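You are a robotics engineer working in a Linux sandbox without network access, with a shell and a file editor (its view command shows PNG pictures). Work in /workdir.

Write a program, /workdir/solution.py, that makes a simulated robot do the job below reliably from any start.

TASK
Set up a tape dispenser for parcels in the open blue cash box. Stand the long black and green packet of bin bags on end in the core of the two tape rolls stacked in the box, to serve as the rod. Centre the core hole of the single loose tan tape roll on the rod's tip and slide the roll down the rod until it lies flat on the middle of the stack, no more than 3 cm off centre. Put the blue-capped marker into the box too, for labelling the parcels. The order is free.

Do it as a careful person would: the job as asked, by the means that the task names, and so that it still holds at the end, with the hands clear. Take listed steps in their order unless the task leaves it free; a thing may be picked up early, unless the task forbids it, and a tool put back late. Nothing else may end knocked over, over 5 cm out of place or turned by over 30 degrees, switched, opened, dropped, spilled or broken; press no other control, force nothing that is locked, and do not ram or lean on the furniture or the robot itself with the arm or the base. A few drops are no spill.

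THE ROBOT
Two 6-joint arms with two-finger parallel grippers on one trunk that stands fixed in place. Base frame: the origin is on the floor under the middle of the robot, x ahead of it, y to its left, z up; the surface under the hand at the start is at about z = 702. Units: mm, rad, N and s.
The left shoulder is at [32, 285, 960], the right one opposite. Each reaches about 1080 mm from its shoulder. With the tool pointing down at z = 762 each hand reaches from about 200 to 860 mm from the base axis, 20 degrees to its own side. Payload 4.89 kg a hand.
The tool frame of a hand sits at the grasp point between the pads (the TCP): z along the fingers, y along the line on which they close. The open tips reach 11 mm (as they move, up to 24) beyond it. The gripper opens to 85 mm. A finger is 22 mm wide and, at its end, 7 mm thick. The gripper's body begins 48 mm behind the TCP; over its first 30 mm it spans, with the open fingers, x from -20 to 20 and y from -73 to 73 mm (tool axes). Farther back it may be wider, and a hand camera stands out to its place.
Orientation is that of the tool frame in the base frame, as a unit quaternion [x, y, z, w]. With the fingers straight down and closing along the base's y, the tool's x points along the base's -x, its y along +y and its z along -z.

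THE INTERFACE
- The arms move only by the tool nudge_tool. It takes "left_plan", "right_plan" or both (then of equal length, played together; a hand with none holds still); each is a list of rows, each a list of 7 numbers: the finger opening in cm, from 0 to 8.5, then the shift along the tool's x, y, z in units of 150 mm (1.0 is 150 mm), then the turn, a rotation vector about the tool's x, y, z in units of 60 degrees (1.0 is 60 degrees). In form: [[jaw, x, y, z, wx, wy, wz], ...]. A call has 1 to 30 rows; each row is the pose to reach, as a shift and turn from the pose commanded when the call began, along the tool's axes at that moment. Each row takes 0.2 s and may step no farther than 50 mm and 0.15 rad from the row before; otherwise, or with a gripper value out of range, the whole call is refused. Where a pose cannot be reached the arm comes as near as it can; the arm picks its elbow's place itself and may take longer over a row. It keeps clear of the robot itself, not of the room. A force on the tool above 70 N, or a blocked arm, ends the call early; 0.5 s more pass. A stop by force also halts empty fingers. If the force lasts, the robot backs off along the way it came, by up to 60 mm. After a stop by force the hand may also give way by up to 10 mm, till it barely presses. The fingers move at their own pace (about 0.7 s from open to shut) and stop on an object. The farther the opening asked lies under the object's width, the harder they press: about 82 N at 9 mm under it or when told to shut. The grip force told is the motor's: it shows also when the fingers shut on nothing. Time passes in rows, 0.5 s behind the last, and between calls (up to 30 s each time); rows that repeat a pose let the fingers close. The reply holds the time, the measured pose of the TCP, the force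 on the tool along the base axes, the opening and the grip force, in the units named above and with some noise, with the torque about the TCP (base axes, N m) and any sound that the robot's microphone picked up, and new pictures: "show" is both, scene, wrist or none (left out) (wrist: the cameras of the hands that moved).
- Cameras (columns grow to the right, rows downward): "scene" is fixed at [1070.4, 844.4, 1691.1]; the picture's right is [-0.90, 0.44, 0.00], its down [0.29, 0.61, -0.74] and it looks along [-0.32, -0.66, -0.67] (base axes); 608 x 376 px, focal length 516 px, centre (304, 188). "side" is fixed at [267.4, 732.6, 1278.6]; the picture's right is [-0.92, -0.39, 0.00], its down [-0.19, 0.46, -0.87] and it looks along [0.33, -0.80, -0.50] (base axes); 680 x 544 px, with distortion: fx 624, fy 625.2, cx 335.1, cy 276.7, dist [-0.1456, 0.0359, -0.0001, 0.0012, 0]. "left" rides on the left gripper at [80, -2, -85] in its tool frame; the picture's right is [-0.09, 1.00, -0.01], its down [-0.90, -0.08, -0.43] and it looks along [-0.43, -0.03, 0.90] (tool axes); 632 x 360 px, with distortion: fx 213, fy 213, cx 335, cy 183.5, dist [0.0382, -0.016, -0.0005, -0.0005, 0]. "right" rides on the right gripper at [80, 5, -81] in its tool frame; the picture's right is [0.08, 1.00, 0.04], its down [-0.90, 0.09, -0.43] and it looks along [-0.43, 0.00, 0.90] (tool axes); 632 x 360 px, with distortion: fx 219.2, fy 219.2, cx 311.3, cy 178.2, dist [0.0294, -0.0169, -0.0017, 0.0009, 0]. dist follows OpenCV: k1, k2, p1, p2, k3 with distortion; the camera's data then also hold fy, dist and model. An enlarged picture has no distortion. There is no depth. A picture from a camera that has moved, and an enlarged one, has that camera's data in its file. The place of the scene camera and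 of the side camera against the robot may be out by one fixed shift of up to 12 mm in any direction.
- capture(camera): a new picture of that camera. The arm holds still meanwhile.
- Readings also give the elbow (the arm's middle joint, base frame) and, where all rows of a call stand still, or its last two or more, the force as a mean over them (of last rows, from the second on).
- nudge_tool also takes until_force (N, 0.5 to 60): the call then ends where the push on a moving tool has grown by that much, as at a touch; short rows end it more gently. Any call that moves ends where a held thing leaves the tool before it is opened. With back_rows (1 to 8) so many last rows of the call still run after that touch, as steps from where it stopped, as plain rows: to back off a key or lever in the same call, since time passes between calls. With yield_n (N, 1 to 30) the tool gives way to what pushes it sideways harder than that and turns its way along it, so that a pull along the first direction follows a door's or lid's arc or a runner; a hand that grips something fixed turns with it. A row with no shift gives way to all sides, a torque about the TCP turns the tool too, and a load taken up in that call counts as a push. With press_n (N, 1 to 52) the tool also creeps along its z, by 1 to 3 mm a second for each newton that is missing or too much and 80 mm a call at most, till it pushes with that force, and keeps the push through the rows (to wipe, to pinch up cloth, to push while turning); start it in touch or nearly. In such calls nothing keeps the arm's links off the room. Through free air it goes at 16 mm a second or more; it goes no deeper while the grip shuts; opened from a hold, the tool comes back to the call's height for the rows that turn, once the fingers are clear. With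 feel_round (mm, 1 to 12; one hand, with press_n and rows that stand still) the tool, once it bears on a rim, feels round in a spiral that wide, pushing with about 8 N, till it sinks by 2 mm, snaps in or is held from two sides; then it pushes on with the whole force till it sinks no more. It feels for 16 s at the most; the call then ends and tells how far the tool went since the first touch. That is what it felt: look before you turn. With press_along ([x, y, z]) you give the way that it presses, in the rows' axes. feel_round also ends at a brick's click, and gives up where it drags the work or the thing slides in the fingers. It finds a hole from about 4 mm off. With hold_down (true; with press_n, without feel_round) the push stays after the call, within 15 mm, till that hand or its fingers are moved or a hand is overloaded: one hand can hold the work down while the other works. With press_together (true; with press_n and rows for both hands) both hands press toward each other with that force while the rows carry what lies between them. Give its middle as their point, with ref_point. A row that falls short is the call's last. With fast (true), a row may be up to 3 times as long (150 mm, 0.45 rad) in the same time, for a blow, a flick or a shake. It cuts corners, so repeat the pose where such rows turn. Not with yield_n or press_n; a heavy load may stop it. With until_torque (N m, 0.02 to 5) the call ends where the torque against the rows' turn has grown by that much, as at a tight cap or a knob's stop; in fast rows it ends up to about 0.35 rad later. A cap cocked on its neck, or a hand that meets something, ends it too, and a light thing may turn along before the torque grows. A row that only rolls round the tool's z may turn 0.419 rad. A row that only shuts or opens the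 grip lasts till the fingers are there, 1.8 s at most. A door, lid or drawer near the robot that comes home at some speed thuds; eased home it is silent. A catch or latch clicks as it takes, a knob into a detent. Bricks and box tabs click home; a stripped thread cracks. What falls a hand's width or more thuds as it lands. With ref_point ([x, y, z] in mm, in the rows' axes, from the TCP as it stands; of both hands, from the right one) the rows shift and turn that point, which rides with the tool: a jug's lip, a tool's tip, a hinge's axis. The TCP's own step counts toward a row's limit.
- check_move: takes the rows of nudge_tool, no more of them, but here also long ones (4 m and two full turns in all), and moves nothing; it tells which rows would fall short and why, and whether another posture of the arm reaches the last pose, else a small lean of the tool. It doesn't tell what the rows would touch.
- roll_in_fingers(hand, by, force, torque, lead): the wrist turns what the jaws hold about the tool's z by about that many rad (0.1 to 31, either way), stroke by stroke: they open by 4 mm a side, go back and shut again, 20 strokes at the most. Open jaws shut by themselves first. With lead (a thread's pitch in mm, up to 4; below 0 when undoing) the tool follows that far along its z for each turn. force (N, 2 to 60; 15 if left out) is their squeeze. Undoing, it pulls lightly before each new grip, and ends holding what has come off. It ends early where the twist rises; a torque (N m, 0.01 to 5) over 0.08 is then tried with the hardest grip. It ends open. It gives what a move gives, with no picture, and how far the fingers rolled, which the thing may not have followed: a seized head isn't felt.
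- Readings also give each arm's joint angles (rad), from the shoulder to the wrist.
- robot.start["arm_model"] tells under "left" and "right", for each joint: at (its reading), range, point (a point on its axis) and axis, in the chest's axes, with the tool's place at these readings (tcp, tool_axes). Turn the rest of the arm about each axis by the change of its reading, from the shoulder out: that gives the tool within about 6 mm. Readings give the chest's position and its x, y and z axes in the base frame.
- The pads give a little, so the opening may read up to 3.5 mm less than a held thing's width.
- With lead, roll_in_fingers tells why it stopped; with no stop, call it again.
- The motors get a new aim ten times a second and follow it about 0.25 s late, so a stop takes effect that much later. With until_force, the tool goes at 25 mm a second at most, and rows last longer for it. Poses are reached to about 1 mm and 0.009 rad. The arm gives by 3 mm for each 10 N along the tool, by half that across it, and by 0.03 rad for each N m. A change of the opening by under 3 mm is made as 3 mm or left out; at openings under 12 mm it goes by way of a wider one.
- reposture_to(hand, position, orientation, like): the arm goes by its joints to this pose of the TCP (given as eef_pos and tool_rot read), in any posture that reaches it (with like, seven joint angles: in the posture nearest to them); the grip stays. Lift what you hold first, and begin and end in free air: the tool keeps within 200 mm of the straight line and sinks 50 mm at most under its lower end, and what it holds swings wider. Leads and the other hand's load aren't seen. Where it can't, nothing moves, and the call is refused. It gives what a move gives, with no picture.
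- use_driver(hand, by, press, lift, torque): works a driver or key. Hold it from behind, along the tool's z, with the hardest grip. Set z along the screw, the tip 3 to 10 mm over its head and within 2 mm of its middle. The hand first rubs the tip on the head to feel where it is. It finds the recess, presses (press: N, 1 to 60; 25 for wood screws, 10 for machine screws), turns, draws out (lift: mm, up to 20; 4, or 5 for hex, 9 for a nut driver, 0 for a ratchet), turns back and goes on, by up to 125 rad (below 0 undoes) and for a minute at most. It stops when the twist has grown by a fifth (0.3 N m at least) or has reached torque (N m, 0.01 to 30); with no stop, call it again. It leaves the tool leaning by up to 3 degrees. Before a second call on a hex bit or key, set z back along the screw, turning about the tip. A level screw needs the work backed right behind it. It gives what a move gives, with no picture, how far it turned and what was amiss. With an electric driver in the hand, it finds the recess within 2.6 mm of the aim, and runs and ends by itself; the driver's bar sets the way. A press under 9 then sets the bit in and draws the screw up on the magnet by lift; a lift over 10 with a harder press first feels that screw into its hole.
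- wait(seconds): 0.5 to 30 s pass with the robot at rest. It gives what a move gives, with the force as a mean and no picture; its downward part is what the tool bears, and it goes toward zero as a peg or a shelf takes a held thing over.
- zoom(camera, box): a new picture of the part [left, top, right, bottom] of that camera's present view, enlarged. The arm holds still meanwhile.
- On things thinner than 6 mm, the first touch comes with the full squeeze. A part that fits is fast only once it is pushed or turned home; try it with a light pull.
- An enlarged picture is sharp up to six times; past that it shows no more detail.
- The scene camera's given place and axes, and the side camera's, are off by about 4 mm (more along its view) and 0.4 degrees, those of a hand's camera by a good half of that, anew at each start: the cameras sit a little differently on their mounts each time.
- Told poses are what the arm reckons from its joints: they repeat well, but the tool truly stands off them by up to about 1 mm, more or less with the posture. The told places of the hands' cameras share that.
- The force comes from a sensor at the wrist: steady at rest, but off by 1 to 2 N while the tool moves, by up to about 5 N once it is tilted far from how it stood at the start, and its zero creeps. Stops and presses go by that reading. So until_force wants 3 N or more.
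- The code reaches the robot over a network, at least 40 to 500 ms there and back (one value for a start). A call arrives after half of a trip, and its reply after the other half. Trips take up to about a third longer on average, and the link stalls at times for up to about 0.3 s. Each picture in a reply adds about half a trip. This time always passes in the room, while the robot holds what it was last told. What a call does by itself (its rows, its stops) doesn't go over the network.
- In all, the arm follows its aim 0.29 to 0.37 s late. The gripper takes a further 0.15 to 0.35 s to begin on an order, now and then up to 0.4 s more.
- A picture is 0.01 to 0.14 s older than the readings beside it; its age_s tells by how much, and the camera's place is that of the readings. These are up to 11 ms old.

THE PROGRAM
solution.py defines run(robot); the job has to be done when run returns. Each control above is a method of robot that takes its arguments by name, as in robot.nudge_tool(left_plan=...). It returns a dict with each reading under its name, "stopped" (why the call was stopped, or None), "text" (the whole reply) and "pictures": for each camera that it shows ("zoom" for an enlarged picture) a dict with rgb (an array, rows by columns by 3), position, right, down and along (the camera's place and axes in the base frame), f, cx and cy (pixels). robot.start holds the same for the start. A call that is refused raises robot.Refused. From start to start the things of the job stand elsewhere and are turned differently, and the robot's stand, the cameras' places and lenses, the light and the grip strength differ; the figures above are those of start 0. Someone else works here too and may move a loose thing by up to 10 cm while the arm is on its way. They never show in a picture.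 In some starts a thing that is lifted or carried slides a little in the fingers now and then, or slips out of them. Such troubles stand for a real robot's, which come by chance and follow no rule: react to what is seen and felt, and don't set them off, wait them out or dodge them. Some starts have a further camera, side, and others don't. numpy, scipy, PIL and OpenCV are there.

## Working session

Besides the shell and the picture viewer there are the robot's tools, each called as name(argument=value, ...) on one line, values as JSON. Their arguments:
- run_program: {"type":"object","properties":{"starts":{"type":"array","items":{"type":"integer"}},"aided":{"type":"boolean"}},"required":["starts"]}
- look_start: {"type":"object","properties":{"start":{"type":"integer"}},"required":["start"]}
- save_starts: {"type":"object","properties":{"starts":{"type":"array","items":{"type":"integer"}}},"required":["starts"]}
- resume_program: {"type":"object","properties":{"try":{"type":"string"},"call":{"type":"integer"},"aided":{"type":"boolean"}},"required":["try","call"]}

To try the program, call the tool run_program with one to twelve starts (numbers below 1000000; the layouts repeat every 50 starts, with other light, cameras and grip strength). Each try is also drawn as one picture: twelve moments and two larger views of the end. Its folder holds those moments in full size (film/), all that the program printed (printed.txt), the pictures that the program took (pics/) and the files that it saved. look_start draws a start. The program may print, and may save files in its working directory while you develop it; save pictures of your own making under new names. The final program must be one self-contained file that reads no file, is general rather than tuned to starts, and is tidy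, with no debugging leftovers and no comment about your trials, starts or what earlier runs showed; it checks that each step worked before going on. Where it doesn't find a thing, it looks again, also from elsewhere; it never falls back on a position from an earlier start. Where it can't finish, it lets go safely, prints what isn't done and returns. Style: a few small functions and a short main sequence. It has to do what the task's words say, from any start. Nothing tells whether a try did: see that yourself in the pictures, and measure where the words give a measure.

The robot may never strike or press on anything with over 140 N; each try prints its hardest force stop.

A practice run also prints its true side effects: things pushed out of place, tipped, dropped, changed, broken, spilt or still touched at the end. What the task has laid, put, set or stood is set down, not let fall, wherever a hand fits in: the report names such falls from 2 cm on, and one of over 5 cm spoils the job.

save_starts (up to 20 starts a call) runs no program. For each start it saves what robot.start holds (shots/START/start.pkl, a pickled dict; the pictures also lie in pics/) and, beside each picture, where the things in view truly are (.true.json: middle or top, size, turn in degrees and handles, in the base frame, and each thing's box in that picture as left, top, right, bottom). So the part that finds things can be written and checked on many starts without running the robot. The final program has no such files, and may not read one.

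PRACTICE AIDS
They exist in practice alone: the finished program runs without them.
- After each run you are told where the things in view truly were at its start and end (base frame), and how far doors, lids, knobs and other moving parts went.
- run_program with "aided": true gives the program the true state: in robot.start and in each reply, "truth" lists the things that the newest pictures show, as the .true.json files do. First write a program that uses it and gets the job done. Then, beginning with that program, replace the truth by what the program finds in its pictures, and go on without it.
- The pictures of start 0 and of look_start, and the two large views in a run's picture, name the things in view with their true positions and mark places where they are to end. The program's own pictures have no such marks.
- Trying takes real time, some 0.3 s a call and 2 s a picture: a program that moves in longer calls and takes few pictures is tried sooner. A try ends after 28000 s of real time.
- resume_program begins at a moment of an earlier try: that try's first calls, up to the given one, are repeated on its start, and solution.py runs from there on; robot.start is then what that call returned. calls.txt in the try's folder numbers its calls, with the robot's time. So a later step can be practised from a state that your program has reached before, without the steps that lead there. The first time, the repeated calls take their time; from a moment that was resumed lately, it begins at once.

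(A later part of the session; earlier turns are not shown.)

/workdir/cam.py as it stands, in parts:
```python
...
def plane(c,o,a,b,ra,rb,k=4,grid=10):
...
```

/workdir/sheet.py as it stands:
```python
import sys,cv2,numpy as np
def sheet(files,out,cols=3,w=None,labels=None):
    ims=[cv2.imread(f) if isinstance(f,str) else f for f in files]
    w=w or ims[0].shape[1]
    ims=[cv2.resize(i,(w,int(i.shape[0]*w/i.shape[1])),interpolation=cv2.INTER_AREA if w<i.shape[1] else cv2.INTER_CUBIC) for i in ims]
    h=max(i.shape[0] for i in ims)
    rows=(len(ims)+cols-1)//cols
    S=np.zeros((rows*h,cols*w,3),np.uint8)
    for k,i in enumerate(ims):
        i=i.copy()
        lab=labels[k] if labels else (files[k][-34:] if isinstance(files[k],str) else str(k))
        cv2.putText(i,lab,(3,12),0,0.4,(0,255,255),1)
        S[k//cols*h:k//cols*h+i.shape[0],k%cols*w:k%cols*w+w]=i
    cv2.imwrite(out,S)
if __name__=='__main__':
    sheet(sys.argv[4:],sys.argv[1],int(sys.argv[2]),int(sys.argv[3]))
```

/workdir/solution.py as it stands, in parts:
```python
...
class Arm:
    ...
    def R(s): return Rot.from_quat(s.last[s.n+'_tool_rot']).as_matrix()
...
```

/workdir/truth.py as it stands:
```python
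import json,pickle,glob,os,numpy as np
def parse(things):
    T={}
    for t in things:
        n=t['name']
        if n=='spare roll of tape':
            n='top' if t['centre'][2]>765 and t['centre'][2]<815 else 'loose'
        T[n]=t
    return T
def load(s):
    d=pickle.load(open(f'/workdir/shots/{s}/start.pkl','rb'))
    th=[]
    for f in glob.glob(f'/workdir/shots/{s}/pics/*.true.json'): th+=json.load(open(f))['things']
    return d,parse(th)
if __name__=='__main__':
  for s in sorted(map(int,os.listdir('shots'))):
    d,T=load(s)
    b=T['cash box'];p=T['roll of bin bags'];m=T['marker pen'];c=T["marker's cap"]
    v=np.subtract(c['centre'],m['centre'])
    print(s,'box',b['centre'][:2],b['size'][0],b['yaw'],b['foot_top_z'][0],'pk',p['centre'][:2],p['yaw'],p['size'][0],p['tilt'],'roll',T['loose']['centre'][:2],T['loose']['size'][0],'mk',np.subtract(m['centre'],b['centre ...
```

run_program(starts=[0,1,2,3,4,5], aided=true)

```text
start 0: the program ran to its end; ended at 149 s after 103 calls; force stops 0; side effects: none; picture: runs/006_start0/film.png
truly, at the start (base frame, mm): roll of bin bags middle [593.0, -257.0, 728.0], turned -28.0 degrees; cash box middle [705.0, 122.0, 730.0], turned -94.0 degrees; spare roll of tape middle [755.0, -363.0, 731.0], turned 52.0 degrees; spare roll of tape middle [714.0, 121.0, 792.0], turned 86.0 degrees; marker pen middle [717.0, 294.0, 709.0], turned -51.0 degrees; cash box's key middle [625.0, 121.0, 734.0], turned to -0.0 degrees (shut 0.0, open 90.0); cash box's lid middle [834.0, 112.0, 834.0], turned to 105.0 degrees (shut 0.0, open 105.0); roll of packing tape middle [714.0, 121.0, 734.0], turned 86.0 degrees; marker's cap middle [680.0, 337.0, 709.0], turned -51.0 degrees
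truly, at the end (base frame, mm): roll of bin bags middle [721.0, 125.0, 799.0], turned 29.0 degrees; cash box middle [706.0, 122.0, 730.0], turned -94.0 degrees; spare roll of tape middle [718.0, 123.0, 850.0], turned 51.0 degrees; spare roll of tape middle [715.0, 121.0, 792.0], turned 86.0 degrees; marker pen middle [716.0, 189.0, 711.0], turned 85.0 degrees; cash box's lid middle [834.0, 112.0, 834.0], turned to 105.0 degrees (shut 0.0, open 105.0); roll of packing tape middle [714.0, 121.0, 734.0], turned 86.0 degrees; cash box's key middle [625.0, 121.0, 734.0], turned to -0.0 degrees (shut 0.0, open 90.0); marker's cap middle [659.0, 193.0, 712.0], turned 85.0 degrees; stapler arm middle [700.0, 440.0, 745.0], turned to -0.0 degrees (shut 0.0, open 9.0); stapler middle [702.0, 440.0, 719.0], turned -161.0 degrees
truly, parts that move: cash box's key turns from 0 (shut) to 90 (open) degrees: -0 at the start, -0 to -0 on the way, -0 at the end; cash box's lid turns from 0 (shut) to 105 (open) degrees: 105 at the start, 105 to 105 on the way, 105 at the end; stapler arm turns from 0 (shut) to 9 (open) degrees: -0 at the start, -0 to -0 on the way, -0 at the end

start 1: the program ran to its end; ended at 115 s after 95 calls; force stops 0; side effects: none; picture: runs/006_start1/film.png
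truly, at the start (base frame, mm): roll of bin bags middle [647.0, -322.0, 724.0], turned -102.0 degrees; cash box middle [636.0, 37.0, 726.0], turned -96.0 degrees; spare roll of tape middle [503.0, -505.0, 727.0], turned -67.0 degrees; spare roll of tape middle [645.0, 36.0, 788.0], turned 84.0 degrees; marker pen middle [651.0, 209.0, 705.0], turned -50.0 degrees; cash box's lid middle [761.0, 24.0, 827.0], turned to 105.0 degrees (shut 0.0, open 105.0); roll of packing tape middle [645.0, 36.0, 730.0], turned 84.0 degrees; cash box's key middle [558.0, 38.0, 730.0], turned to -0.0 degrees (shut 0.0, open 90.0); marker's cap middle [616.0, 252.0, 706.0], turned -50.0 degrees; stapler arm middle [689.0, 344.0, 742.0], turned to -0.0 degrees (shut 0.0, open 9.0); stapler middle [691.0, 344.0, 715.0], turned 174.0 degrees
truly, at the end (base frame, mm): roll of bin bags middle [653.0, 40.0, 793.0], turned -152.0 degrees; cash box middle [636.0, 37.0, 726.0], turned -96.0 degrees; spare roll of tape middle [649.0, 38.0, 846.0], turned -67.0 degrees; spare roll of tape middle [646.0, 36.0, 788.0], turned 84.0 degrees; marker pen middle [648.0, 105.0, 708.0], turned 84.0 degrees; cash box's lid middle [761.0, 24.0, 827.0], turned to 105.0 degrees (shut 0.0, open 105.0); roll of packing tape middle [645.0, 36.0, 730.0], turned 84.0 degrees; cash box's key middle [558.0, 38.0, 730.0], turned to -0.0 degrees (shut 0.0, open 90.0); marker's cap middle [593.0, 110.0, 708.0], turned 84.0 degrees; stapler arm middle [689.0, 344.0, 742.0], turned to -0.0 degrees (shut 0.0, open 9.0); stapler middle [691.0, 344.0, 715.0], turned 174.0 degrees
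truly, parts that move: cash box's lid turns from 0 (shut) to 105 (open) degrees: 105 at the start, 105 to 105 on the way, 105 at the end; cash box's key turns from 0 (shut) to 90 (open) degrees: -0 at the start, -0 to -0 on the way, -0 at the end; stapler arm turns from 0 (shut) to 9 (open) degrees: -0 at the start, -0 to -0 on the way, -0 at the end

start 2: the program ran to its end; ended at 144 s after 95 calls; force stops 0; side effects: none; picture: runs/006_start2/film.png
truly, at the start (base frame, mm): roll of bin bags middle [625.0, -239.0, 716.0], turned -178.0 degrees; cash box middle [659.0, 110.0, 717.0], turned -92.0 degrees; spare roll of tape middle [584.0, -577.0, 720.0], turned -35.0 degrees; spare roll of tape middle [668.0, 110.0, 781.0], turned 88.0 degrees; marker pen middle [664.0, 288.0, 697.0], turned 21.0 degrees; cash box's key middle [582.0, 106.0, 721.0], turned to -0.0 degrees (shut 0.0, open 90.0); cash box's lid middle [782.0, 106.0, 817.0], turned to 105.0 degrees (shut 0.0, open 105.0); roll of packing tape middle [667.0, 110.0, 723.0], turned 88.0 degrees; marker's cap middle [644.0, 338.0, 697.0], turned 21.0 degrees; stapler arm middle [668.0, 435.0, 731.0], turned to -0.0 degrees (shut 0.0, open 9.0); stapler middle [669.0, 436.0, 707.0], turned -153.0 degrees
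truly, at the end (base frame, mm): roll of bin bags middle [662.0, 104.0, 782.0], turned 39.0 degrees; cash box middle [659.0, 110.0, 717.0], turned -92.0 degrees; spare roll of tape middle [665.0, 108.0, 839.0], turned -35.0 degrees; spare roll of tape middle [668.0, 110.0, 781.0], turned 88.0 degrees; marker pen middle [663.0, 175.0, 700.0], turned 87.0 degrees; cash box's lid middle [782.0, 106.0, 817.0], turned to 105.0 degrees (shut 0.0, open 105.0); roll of packing tape middle [667.0, 110.0, 723.0], turned 88.0 degrees; cash box's key middle [582.0, 106.0, 721.0], turned to -0.0 degrees (shut 0.0, open 90.0); marker's cap middle [609.0, 177.0, 700.0], turned 87.0 degrees; stapler arm middle [668.0, 435.0, 731.0], turned to -0.0 degrees (shut 0.0, open 9.0); stapler middle [669.0, 436.0, 707.0], turned -153.0 degrees
truly, parts that move: cash box's key turns from 0 (shut) to 90 (open) degrees: -0 at the start, -0 to -0 on the way, -0 at the end; cash box's lid turns from 0 (shut) to 105 (open) degrees: 105 at the start, 105 to 105 on the way, 105 at the end; stapler arm turns from 0 (shut) to 9 (open) degrees: -0 at the start, -0 to -0 on the way, -0 at the end

start 3: the program ran to its end; ended at 206 s after 131 calls; force stops 0; side effects: none; picture: runs/006_start3/film.png
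truly, at the start (base frame, mm): roll of bin bags middle [695.0, -159.0, 726.0], turned 92.0 degrees; cash box middle [658.0, 144.0, 727.0], turned -94.0 degrees; spare roll of tape middle [671.0, -335.0, 730.0], turned -20.0 degrees; spare roll of tape middle [666.0, 144.0, 790.0], turned 86.0 degrees; marker pen middle [668.0, 322.0, 707.0], turned 19.0 degrees; cash box's key middle [581.0, 142.0, 731.0], turned to -0.0 degrees (shut 0.0, open 90.0); marker's cap middle [650.0, 372.0, 707.0], turned 19.0 degrees; stapler arm middle [653.0, 453.0, 743.0], turned to -0.0 degrees (shut 0.0, open 9.0); roll of packing tape middle [666.0, 144.0, 732.0], turned 86.0 degrees; stapler middle [654.0, 454.0, 717.0], turned -148.0 degrees; cash box's lid middle [780.0, 137.0, 827.0], turned to 105.0 degrees (shut 0.0, open 105.0)
truly, at the end (base frame, mm): roll of bin bags middle [711.0, -166.0, 726.0], turned 97.0 degrees; cash box middle [658.0, 144.0, 727.0], turned -94.0 degrees; spare roll of tape middle [622.0, -286.0, 730.0], turned -20.0 degrees; spare roll of tape middle [666.0, 144.0, 790.0], turned 86.0 degrees; marker pen middle [664.0, 210.0, 710.0], turned 86.0 degrees; cash box's lid middle [780.0, 137.0, 827.0], turned to 105.0 degrees (shut 0.0, open 105.0); roll of packing tape middle [666.0, 144.0, 732.0], turned 86.0 degrees; cash box's key middle [581.0, 142.0, 731.0], turned to -0.0 degrees (shut 0.0, open 90.0); stapler arm middle [653.0, 453.0, 743.0], turned to -0.0 degrees (shut 0.0, open 9.0); marker's cap middle [610.0, 214.0, 710.0], turned 85.0 degrees; stapler middle [654.0, 454.0, 717.0], turned -148.0 degrees
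truly, parts that move: cash box's key turns from 0 (shut) to 90 (open) degrees: -0 at the start, -0 to -0 on the way, -0 at the end; stapler arm turns from 0 (shut) to 9 (open) degrees: -0 at the start, -0 to -0 on the way, -0 at the end; cash box's lid turns from 0 (shut) to 105 (open) degrees: 105 at the start, 105 to 105 on the way, 105 at the end

start 4: the program ran to its end; ended at 204 s after 166 calls; force stops 0; side effects: spare tape tipped; picture: runs/006_start4/film.png
truly, at the start (base frame, mm): roll of bin bags middle [625.0, -28.0, 720.0], turned 116.0 degrees; cash box middle [670.0, 213.0, 721.0], turned -85.0 degrees; spare roll of tape middle [832.0, -343.0, 724.0], turned 110.0 degrees; spare roll of tape middle [678.0, 214.0, 785.0], turned 95.0 degrees; marker pen middle [656.0, 388.0, 701.0], turned 26.0 degrees; cash box's lid middle [791.0, 223.0, 820.0], turned to 105.0 degrees (shut 0.0, open 105.0); stapler arm middle [601.0, 516.0, 733.0], turned to -0.0 degrees (shut 0.0, open 9.0); marker's cap middle [632.0, 436.0, 701.0], turned 26.0 degrees; roll of packing tape middle [678.0, 214.0, 727.0], turned 95.0 degrees; stapler middle [602.0, 517.0, 710.0], turned -125.0 degrees; cash box's key middle [595.0, 201.0, 725.0], turned to -0.0 degrees (shut 0.0, open 90.0)
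truly, at the end (base frame, mm): roll of bin bags middle [611.0, -42.0, 720.0], turned 133.0 degrees; cash box middle [670.0, 213.0, 721.0], turned -85.0 degrees; spare roll of tape middle [902.0, 64.0, 745.0], turned -173.0 degrees; spare roll of tape middle [678.0, 214.0, 785.0], turned 95.0 degrees; marker pen middle [654.0, 394.0, 701.0], turned 28.0 degrees; cash box's lid middle [791.0, 223.0, 820.0], turned to 105.0 degrees (shut 0.0, open 105.0); roll of packing tape middle [678.0, 214.0, 727.0], turned 95.0 degrees; cash box's key middle [595.0, 201.0, 725.0], turned to -0.0 degrees (shut 0.0, open 90.0); stapler arm middle [601.0, 516.0, 733.0], turned to -0.0 degrees (shut 0.0, open 9.0); marker's cap middle [628.0, 441.0, 701.0], turned 28.0 degrees; stapler middle [602.0, 517.0, 710.0], turned -125.0 degrees
truly, parts that move: cash box's lid turns from 0 (shut) to 105 (open) degrees: 105 at the start, 105 to 105 on the way, 105 at the end; stapler arm turns from 0 (shut) to 9 (open) degrees: -0 at the start, -0 to -0 on the way, -0 at the end; cash box's key turns from 0 (shut) to 90 (open) degrees: -0 at the start, -0 to -0 on the way, -0 at the end

start 5: the program ran to its end; ended at 159 s after 103 calls; force stops 0; side effects: none; picture: runs/006_start5/film.png
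truly, at the start (base frame, mm): roll of bin bags middle [674.0, -424.0, 720.0], turned 100.0 degrees; cash box middle [642.0, 18.0, 722.0], turned -97.0 degrees; spare roll of tape middle [477.0, -473.0, 723.0], turned 121.0 degrees; spare roll of tape middle [651.0, 17.0, 784.0], turned 83.0 degrees; marker pen middle [665.0, 196.0, 701.0], turned -141.0 degrees; cash box's lid middle [771.0, 3.0, 827.0], turned to 105.0 degrees (shut 0.0, open 105.0); cash box's key middle [561.0, 21.0, 726.0], turned to -0.0 degrees (shut 0.0, open 90.0); roll of packing tape middle [651.0, 17.0, 726.0], turned 83.0 degrees; marker's cap middle [630.0, 240.0, 701.0], turned -141.0 degrees; stapler arm middle [608.0, 381.0, 733.0], turned to -0.0 degrees (shut 0.0, open 9.0)
truly, at the end (base frame, mm): roll of bin bags middle [656.0, 21.0, 792.0], turned 31.0 degrees; cash box middle [642.0, 18.0, 722.0], turned -97.0 degrees; spare roll of tape middle [654.0, 19.0, 842.0], turned 123.0 degrees; spare roll of tape middle [651.0, 17.0, 784.0], turned 83.0 degrees; marker pen middle [655.0, 82.0, 704.0], turned -96.0 degrees; cash box's lid middle [771.0, 3.0, 827.0], turned to 105.0 degrees (shut 0.0, open 105.0); roll of packing tape middle [651.0, 17.0, 726.0], turned 83.0 degrees; cash box's key middle [561.0, 21.0, 726.0], turned to -0.0 degrees (shut 0.0, open 90.0); marker's cap middle [599.0, 89.0, 704.0], turned -96.0 degrees; stapler arm middle [608.0, 381.0, 733.0], turned to -0.0 degrees (shut 0.0, open 9.0); stapler middle [609.0, 381.0, 709.0], turned 169.0 degrees
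truly, parts that move: cash box's lid turns from 0 (shut) to 105 (open) degrees: 105 at the start, 105 to 105 on the way, 105 at the end; cash box's key turns from 0 (shut) to 90 (open) degrees: -0 at the start, -0 to -0 on the way, -0 at the end; stapler arm turns from 0 (shut) to 9 (open) degrees: -0 at the start, -0 to -0 on the way, -0 at the end
```

```bash
cd /workdir
for s in 0 1 2 5; do echo == $s; grep -E "^(MOVED|ROD|plan)" runs/006_start$s/log.txt; done; for s in 3 4; do echo == $s; sed 's/np.float64//g; s/\.0\b//g; s/, / /g; s/ T \[[^]]*\]//' runs/006_start$s/log.txt | grep -v "^check\|\[\]$" > /tmp/l$s.txt; done; sed -n '1,14p' /tmp/l4.txt | cut -c1-200; echo; grep -n -A22 "^plan" /tmp/l3.txt | head -24 | cut -c1-260
```

```text
== 0
plan [(119, -28, 46), (119, 152, 155)]
MOVED packet
plan [(119, -30, 36), (119, 150, 146)]
ROD 8.1 -0.0 tilt 85
== 1
plan [(119, -102, 50), (119, 78, 28)]
ROD 8.1 -0.0 tilt 85
== 2
plan [(18, 182, 159), (114, 2, 146)]
ROD -6.8 -1.8 tilt 98
== 5
plan [(119, 100, 98), (113, -80, 89)]
MOVED packet
plan [(117, 100, 87), (111, -80, 111)]
ROD 6.3 1.0 tilt 83
== 3
== 4
2.8 left [ 697.2  200.9 1040.7] err 1.1 0.1 y0 p25 o 85.3 g 0.1 F [-0.9 1.3 0.7] 
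5.2 right [ 736.3 -329.3 1039.9] err 1 0.2 y0 p25 o 85.3 g 0 F [-0.9 -0.2 -0.3] 
7.5 left [715.  213.3 953.7] err 0.8 0.1 y0 p25 o 85.3 g 0.1 F [-1.1 1.1 0.7] 
10.2 left [660.2 378.2 871.2] err 0.9 0.4 y-63 p25 o 85.3 g 0.1 F [0.2 -0.3 0.5] 
12.2 left [633.6 433.2 790.7] err 0.6 0.4 y-63 p-15 o 35.3 g 0.1 F [-0.7 -0.8 1.5] 
premarker [('marker pe' [656 388 701] 26 90 [-26 -0 100]) ("marker's " [632 436 701] 26 90 [26 -0 86])]
13.4 left [634.  433.1 734.8] err 1 0.3 y-63 p-15 o 34.9 g 0.1 F [-1 0.4 1.4] 
16 left [632.9 433.5 720.2] err 9.9 0.4 y-63 p-15 o 35.3 g 0.1 F [-0.7 0.4 2.3] ['stopped in row 10 (left hand): TOUCH']
16.9 left [634.  433.2 721. ] err 1.3 0.5 y-63 p-15 o 35.3 g 0.1 F [-0.8 -0.4 1.2] 
atmarker [('marker pe' [656 388 701] 26 90 [-43 -0 32]) ("marker's " [632 436 701] 26 90 [8 -0 18])]
18.5 left [632.9 433.7 721.3] err 0 0.4 y-63 p-15 o 12.2 g 17 F [-0.6 0.2 0.9] 
19.9 left [633.  433.6 821.8] err 0.5 0.1 y-63 p-15 o 7.9 g 0 F [-1.3 -0.5 1.4] ['stopped in row 3 (left hand): the held thing left the tool; the commanded pose is now the measured one']
H-lifted [('marker pe' [654 394 701] 28 90 [-12 1 128]) ("marker's " [628 441 701] 28 90 [40 -1 114])]
22.7 left [609.9 333.6 823.8] err 0.6 0.1 y5 p-15 o 7.9 g 0.1 F [-0.5 -0.3 0.7] 

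27:plan [(96 92 -3) (118 -88 35)]
28-48.8 right [ 737.7 -329.9  960.8] err 0.7 0.1 y0 p25 o 85.3 g 0 F [-0.5 0.7 0.9] 
29-52.3 right [ 696.2 -212.7  964.2] err 0.8 0.3 y-88 p28 o 85.3 g 0.1 F [-0.5 -1.9 -1.6] 
30-53.8 right [ 696.6 -212.9  873.5] err 0.6 0.1 y-88 p28 o 85.3 g 0 F [-1 -2.1 -1.7] 
31-55.6 right [ 697.  -213.1  793.9] err 0.2 0.2 y-88 p28 o 85.3 g 0 F [-0.2 -2 -1.2] 
32-prepacket [('roll of b' [695 -159 726] 92 2 [16 0 85]) ('spare rol' [671 -335 730] -20 0 [-137 -30 -1])]
33-59.3 right [ 697.2 -213.2  734.1] err 0.4 0.2 y-88 p28 o 72 g 0 F [-0.9 -1.7 -1.1] 
34-atpacket [('roll of b' [695 -159 726] 92 2 [44 -0 33]) ('spare rol' [671 -335 730] -20 0 [-109 -31 -53])]
35-62.4 right [ 697.2 -213.2  734.4] err 0 0.2 y-88 p28 o 47.6 g 50.7 F [-1.2 -2.1 -1.1] 
36-H-gripped [('roll of b' [695 -159 726] 92 2 [44 -0 33]) ('spare rol' [671 -335 730] -20 0 [-109 -31 -53])]
37-63.8 right [ 696.6 -213.1  764.5] err 0.6 0.3 y-88 p28 o 47.6 g 50.1 F [-1.2 -1.6 -3.9] 
38-H-lifted [('roll of b' [694 -159 756] 92 2 [44 -1 33]) ('spare rol' [671 -335 730] -20 0 [-123 -30 -26])]
39-65.7 right [ 696.8 -213.2  889.7] err 74.8 0.3 y-88 p28 o 40.8 g 0.1 F [-0.3 -1.8 -2] ['stopped in row 4 (right hand): the held thing left the tool; the commanded pose is now the measured one']
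40-71.4 right [518.3  59.2 995.4] err 0.7 0.3 y30 p-62 o 40.8 g 0.1 F [0.3 -2.5 -4.7] 
41-73.6 right [658.9 140.9 994.4] err 1.1 0.4 y30 p-62 o 40.8 g 0 F [0.8 -2.9 -4] 
42-77.4 right [ 618.5  422.5 1175.1] err 34.2 0.4 y30 p-62 o 40.8 g 0 F [-0.7 -4.5 -3.8] 
43-78.5 right [ 618.   423.1 1174.5] err 63 0.4 y30 p-62 o 40.8 g 0.2 F [-0.5 -4.6 -3.9] 
44-79.8 right [ 618.9  424.  1173.3] err 121.6 4.2 y30 p-58 o 40.8 g 0.1 F [0.1 -3.4 -3.6] ["stopped in row 1 (right hand): the force on the tool changed by as much as was asked (hand on the other arm); the commanded pose now lies on the row's line as far alon
45-81.6 right [ 619.2  425.1 1167.8] err 29.1 3.6 y30 p-58 o 40.8 g 0.1 F [0.9 -2.9 -3.9] ["stopped in row 5 (right hand): the force on the tool changed by as much as was asked (hand on the other arm); the commanded pose now lies on the row's line as far along
46-83.5 right [ 620.4  425.9 1163.3] err 27.2 2.4 y30 p-58 o 40.8 g 0 F [0.4 -2.8 -4] ["stopped in row 6 (right hand): the force on the tool changed by as much as was asked (hand on the other arm); the commanded pose now lies on the row's line as far along as 
47-85.2 right [ 620.2  427.4 1160.4] err 55.9 2 y30 p-58 o 40.8 g 0 F [0.5 -2.7 -4] ["stopped in row 5 (right hand): the force on the tool changed by as much as was asked (hand on the other arm); the commanded pose now lies on the row's line as far along as th
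48-86.8 right [ 620.9  428.  1158.2] err 28.9 1.6 y30 p-58 o 40.8 g 0.1 F [0.6 -2.7 -4] ["stopped in row 5 (right hand): the force on the tool changed by as much as was asked (hand on the other arm); the commanded pose now lies on the row's line as far along a
49-88.5 right [ 621.4  428.9 1154.8] err 26.5 1.3 y30 p-58 o 40.8 g 0 F [0.7 -2.8 -3.6] ["stopped in row 5 (right hand): the force on the tool changed by as much as was asked (hand on the other arm); the commanded pose now lies on the row's line as far along a
```

```bash
cd /workdir && for s in 3 4; do echo == $s; grep -B3 -A1 "held thing left" /tmp/l$s.txt | sed 's/; the commanded pose is now the measured one//' | tail -n +7 | cut -c1-190; done; python3 - <<'E'
import pickle
for s in(3,4):
  for d in pickle.load(open(f'/workdir/runs/006_start{s}/shots.pkl','rb')):
    if d['tag'] in('H-lifted',): print(s,d['tag'],d['p'],[(t['name'][:9],t['centre'],t.get('tilt')) for t in d['truth'] if t['name'][:9] in('roll of b','spare rol') and t['centre'][1]<100])
E
```

```text
== 3
== 4
atpacket [('roll of b' [625 -28 720] 116 2 [44 0 33])]
53 right [648.4 -77.1 727.7] err 0 0.4 y-64 p28 o 46.8 g 18.3 F [0.1 0.4 1] 
H-gripped [('roll of b' [625 -28 720] 116 2 [44 1 32])]
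54.3 right [648.6 -76.9 757.9] err 0.3 0.5 y-64 p28 o 37.1 g 0.1 F [0.5 0.6 0.4] ['stopped in row 1 (right hand): the held thing left the tool']
H-lifted [('roll of b' [625 -30 720] 117 2 [28 -1 58])]
3 H-lifted [651.1 369.5 827.1] [('roll of b', [695.0, -159.0, 726.0], 2), ('spare rol', [671.0, -335.0, 730.0], 0)]
3 H-lifted [ 696.6 -213.1  764.5] [('roll of b', [694.0, -159.0, 756.0], 2), ('spare rol', [671.0, -335.0, 730.0], 0)]
3 H-lifted [ 696.8 -213.2  889.7] [('roll of b', [711.0, -166.0, 726.0], 2), ('spare rol', [671.0, -335.0, 730.0], 0)]
3 H-lifted [ 634.3 -356.3  786.9] [('roll of b', [711.0, -166.0, 726.0], 2), ('spare rol', [622.0, -286.0, 730.0], 0)]
3 H-lifted [ 635.5 -356.   989.9] [('roll of b', [711.0, -166.0, 726.0], 2), ('spare rol', [622.0, -286.0, 730.0], 0)]
4 H-lifted [633.  433.6 821.8] [('roll of b', [625.0, -28.0, 720.0], 2), ('spare rol', [832.0, -343.0, 724.0], 0)]
4 H-lifted [648.6 -76.9 757.9] [('roll of b', [625.0, -30.0, 720.0], 2), ('spare rol', [832.0, -343.0, 724.0], 0)]
4 H-lifted [648.4 -76.8 957.8] [('roll of b', [625.0, -30.0, 720.0], 2), ('spare rol', [832.0, -343.0, 724.0], 0)]
4 H-lifted [ 795.3 -363.6  780.8] [('roll of b', [625.0, -30.0, 720.0], 2), ('spare rol', [831.0, -341.0, 754.0], 0)]
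4 H-lifted [ 794.9 -363.2  982.9] [('roll of b', [625.0, -30.0, 720.0], 2), ('spare rol', [831.0, -341.0, 956.0], 1)]
```

```bash
cd /workdir && grep -A12 "^atroll" /tmp/l4.txt | cut -c1-210; echo; grep -B4 -A2 "^atroll" /tmp/l3.txt | cut -c1-200; for s in 0 1 2 5; do grep -A1 "^at" runs/006_start$s/log.txt | grep -o " o [0-9.]* g [0-9.]*" | tr '\n' ' '; echo; done
```

```text
atroll [('spare rol' [832 -343 724] 110 0 [-1 42 26])]
171.5 right [ 795.5 -363.4  750.1] err 0 0.3 y-60 p0 o 14.4 g 18.4 F [0.5 -0.5 0] 
H-gripped [('spare rol' [832 -341 724] 113 0 [1 43 26])]
172.5 right [ 795.3 -363.6  780.8] err 0.8 0.1 y-60 p0 o 14.4 g 18 F [-0.1 -0.5 -1.3] 
H-lifted [('spare rol' [831 -341 754] 113 0 [2 42 27])]
174.5 right [ 794.9 -363.2  982.9] err 1.2 0.1 y-60 p0 o 13.7 g 17 F [-0.4 -0.8 -2.4] 
H-lifted [('spare rol' [831 -341 956] 109 1 [1 42 27])]
177.3 right [ 503.  -498.2  966.4] err 0.6 0.4 y-60 p0 o 13.7 g 17.3 F [0.7 0.1 -0.9] 
179.1 right [ 536.1 -294.6  951.5] err 1 0 y-60 p0 o 13.7 g 17.4 F [-0.4 -1.2 -1.2] 
H-overrod [('spare rol' [572 -273 924] 109 1 [1 42 28])]
186.3 right [ 567.3 -149.3  900.5] err 0.8 0.4 y-60 p0 o 13.7 g 17.2 F [-0.5 -0.7 -1.2] 
H-onrod [('spare rol' [603 -128 873] 109 0 [0 41 28])]
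196.2 right [615.2  70.8 879.1] err 0.9 0.3 y-60 p0 o 13.7 g 16.7 F [-0.7 -0.8 -1.4] 

154.9 right [ 707.3 -335.3  950.2] err 1.4 0.1 y0 p25 o 84.8 g 0.1 F [-0.9 -0.3 0.2] 
158.2 right [ 634.2 -356.6  829.7] err 0.9 0.2 y-60 p0 o 40 g 0 F [0.3 -0.2 0.3] 
preroll [('spare rol' [671 -335 730] -20 0 [0 43 100])]
162.3 right [ 634.5 -356.2  756.9] err 0.1 0.3 y-60 p0 o 40 g 0.1 F [0.5 0.3 -0.5] 
atroll [('spare rol' [622 -286 730] -20 0 [67 25 27])]
164.4 right [ 634.5 -356.2  756.9] err 0 0.3 y-60 p0 o 8.1 g 0.1 F [0.5 0 -0.5] 
H-gripped [('spare rol' [622 -286 730] -20 0 [67 25 27])]
 o 14.3 g 37.2  o 49.7 g 47.9  o 14.7 g 46.6 
 o 14.1 g 56.6  o 48.3 g 87.7  o 14.4 g 89.7 
 o 12.4 g 14.8  o 47.5 g 16.5  o 14.8 g 20.3 
 o 13.5 g 43.8  o 50.0 g 66.1  o 14.9 g 41.2 
```

```bash
cd /workdir
cat > shots.py <<'E'
import pickle,glob,numpy as np
from truth import parse
def shots(pat,tags=None,hand=None):
    for f in sorted(glob.glob(f'/workdir/runs/{pat}/shots.pkl')):
        for d in pickle.load(open(f,'rb')):
            if (tags is None or d['tag'] in tags) and hand in(None,d['hand']):
                d['run']=f.split('/')[-2];yield d
E
python3 - <<'E'
from shots import *
from cam import *
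from sheet import sheet
def heading(y): return np.array([np.cos(np.radians(y)),np.sin(np.radians(y)),0])
ims=[]
for s in (0,1,2,5):
  k=0
  for d in shots(f'006_start{s}',('rod','overstack','final','survey')):
    if d['tag']=='survey':
        if d['hand']=='left': st=np.array([t for t in d['truth'] if t['name']=='roll of packing tape'][0]['centre'])+[0,0,87]
        continue
    if d['hand']=='left': ims.append(plane(d['pic'],st+[0,0,80 if d['tag']=='overstack' else 0],heading(30),[0,0,-1],(-120,120),(-150,90),1.3,0))
    elif d['tag']!='overstack': ims.append(plane(d['pic'],st+[0,0,50],heading(30),heading(-60),(-80,80),(-80,80),1.95,0))
sheet(ims,'my/a.png',5)
E
```

```text
(no output)
```

View /workdir/my/a.png

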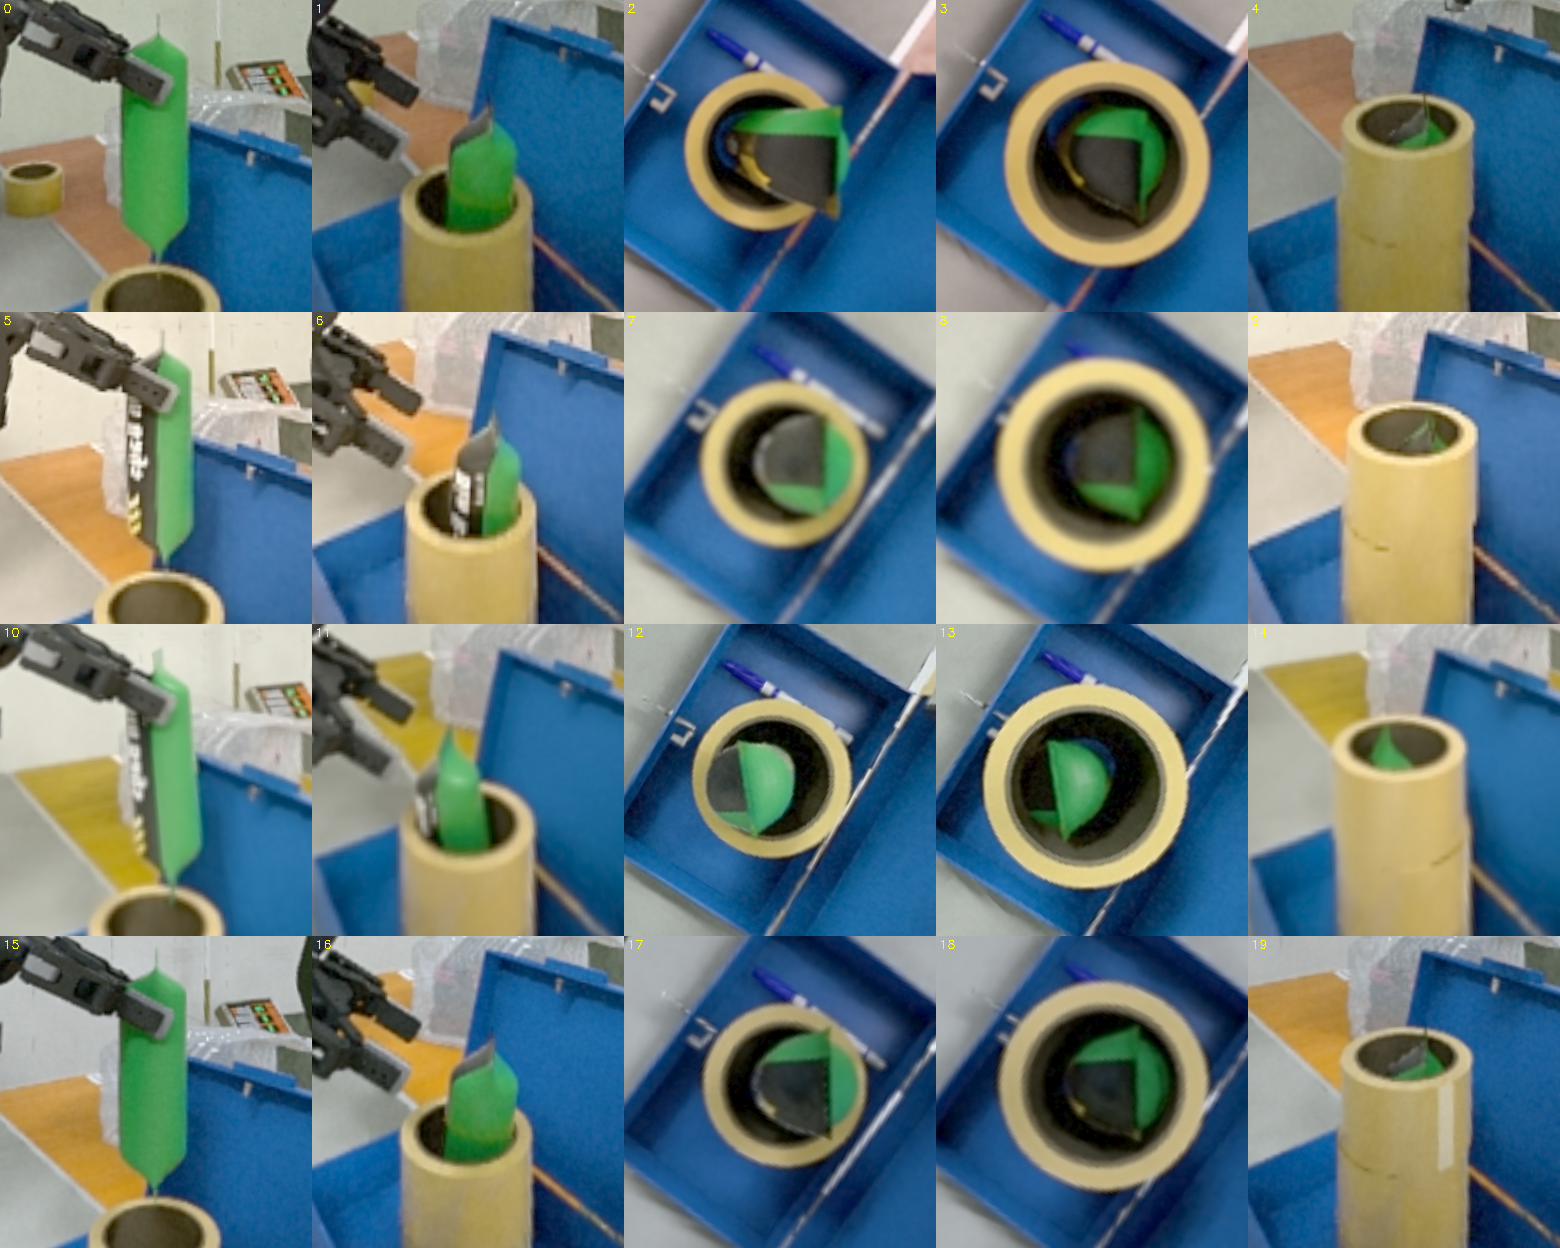

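```bash
cd /workdir
python3 - <<'E'
import numpy as np
from scipy.spatial.transform import Rotation as Rot
DOWN=np.diag([-1.,1,-1])
def axes(y,p,r=0):return Rot.from_euler('ZYX',[y,p,r],degrees=True).as_matrix()@DOWN
def heading(y): return np.array([np.cos(np.radians(y)),np.sin(np.radians(y)),0])
def margin(p,R):
    w=p-R[:,2]*242-[60,-420,960]
    a=np.degrees(np.arctan2(w[1],w[0])-np.arcsin(134/np.hypot(w[0],w[1])))
    n=heading(a+90);k=np.cross(R[:,2],n);k/=np.linalg.norm(k)
    return 817-np.linalg.norm(w-n*134-k*100)
print(margin(np.array([524.5,-198.8,1039.1]),DOWN),817-np.hypot(np.hypot(449.2-60,-341.6+420),321.2))
for st in([678,214],[692,259],[706,231],[720,270],[735,33]):
  st=np.array([*st,710.])
  print(st,round(np.hypot(st[0]-60,st[1]+420)))
  for h in(0,15,30,45):
    print('  h',h,'insert',round(margin(st+[0,0,295],axes(h,-62))),'roll top',[round(margin(st+heading(h)*(14-42.5)+[0,0,262],axes(h-90,p))) for p in(0,5,10,15,20)],'bottom',[round(margin(st+heading(h)*(2-42.5)+[0,0,175],axes(h-90,p))) for p in(0,10)])
E
```

```text
306.6135681563471 306.3213926548323
[678. 214. 710.] 885
  h 0 insert 134 roll top [20, 37, 53, 69, 85] bottom [52, 84]
  h 15 insert 167 roll top [25, 36, 48, 60, 71] bottom [58, 81]
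  h 30 insert 192 roll top [28, 34, 40, 45, 51] bottom [63, 74]
  h 45 insert 202 roll top [29, 28, 28, 28, 27] bottom [64, 64]
[692. 259. 710.] 928
  h 0 insert 89 roll top [-21, -4, 13, 29, 45] bottom [9, 42]
  h 15 insert 123 roll top [-16, -4, 8, 20, 32] bottom [16, 40]
  h 30 insert 147 roll top [-13, -7, 0, 6, 13] bottom [20, 33]
  h 45 insert 159 roll top [-12, -12, -11, -11, -11] bottom [22, 23]
[706. 231. 710.] 917
  h 0 insert 104 roll top [-10, 6, 22, 39, 54] bottom [20, 53]
  h 15 insert 137 roll top [-6, 6, 17, 29, 40] bottom [27, 50]
  h 30 insert 160 roll top [-3, 3, 9, 14, 20] bottom [31, 43]
  h 45 insert 170 roll top [-2, -2, -3, -3, -4] bottom [33, 32]
[720. 270. 710.] 955
  h 0 insert 64 roll top [-47, -30, -14, 3, 19] bottom [-17, 15]
  h 15 insert 97 roll top [-42, -30, -19, -7, 5] bottom [-11, 13]
  h 30 insert 121 roll top [-39, -33, -27, -21, -15] bottom [-6, 6]
  h 45 insert 132 roll top [-38, -38, -38, -38, -38] bottom [-5, -5]
[735.  33. 710.] 813
  h 0 insert 233 roll top [93, 106, 119, 131, 144] bottom [128, 154]
  h 15 insert 261 roll top [96, 103, 111, 118, 125] bottom [133, 148]
  h 30 insert 275 roll top [98, 99, 100, 101, 101] bottom [135, 137]
  h 45 insert 274 roll top [97, 92, 87, 81, 76] bottom [135, 124]
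```

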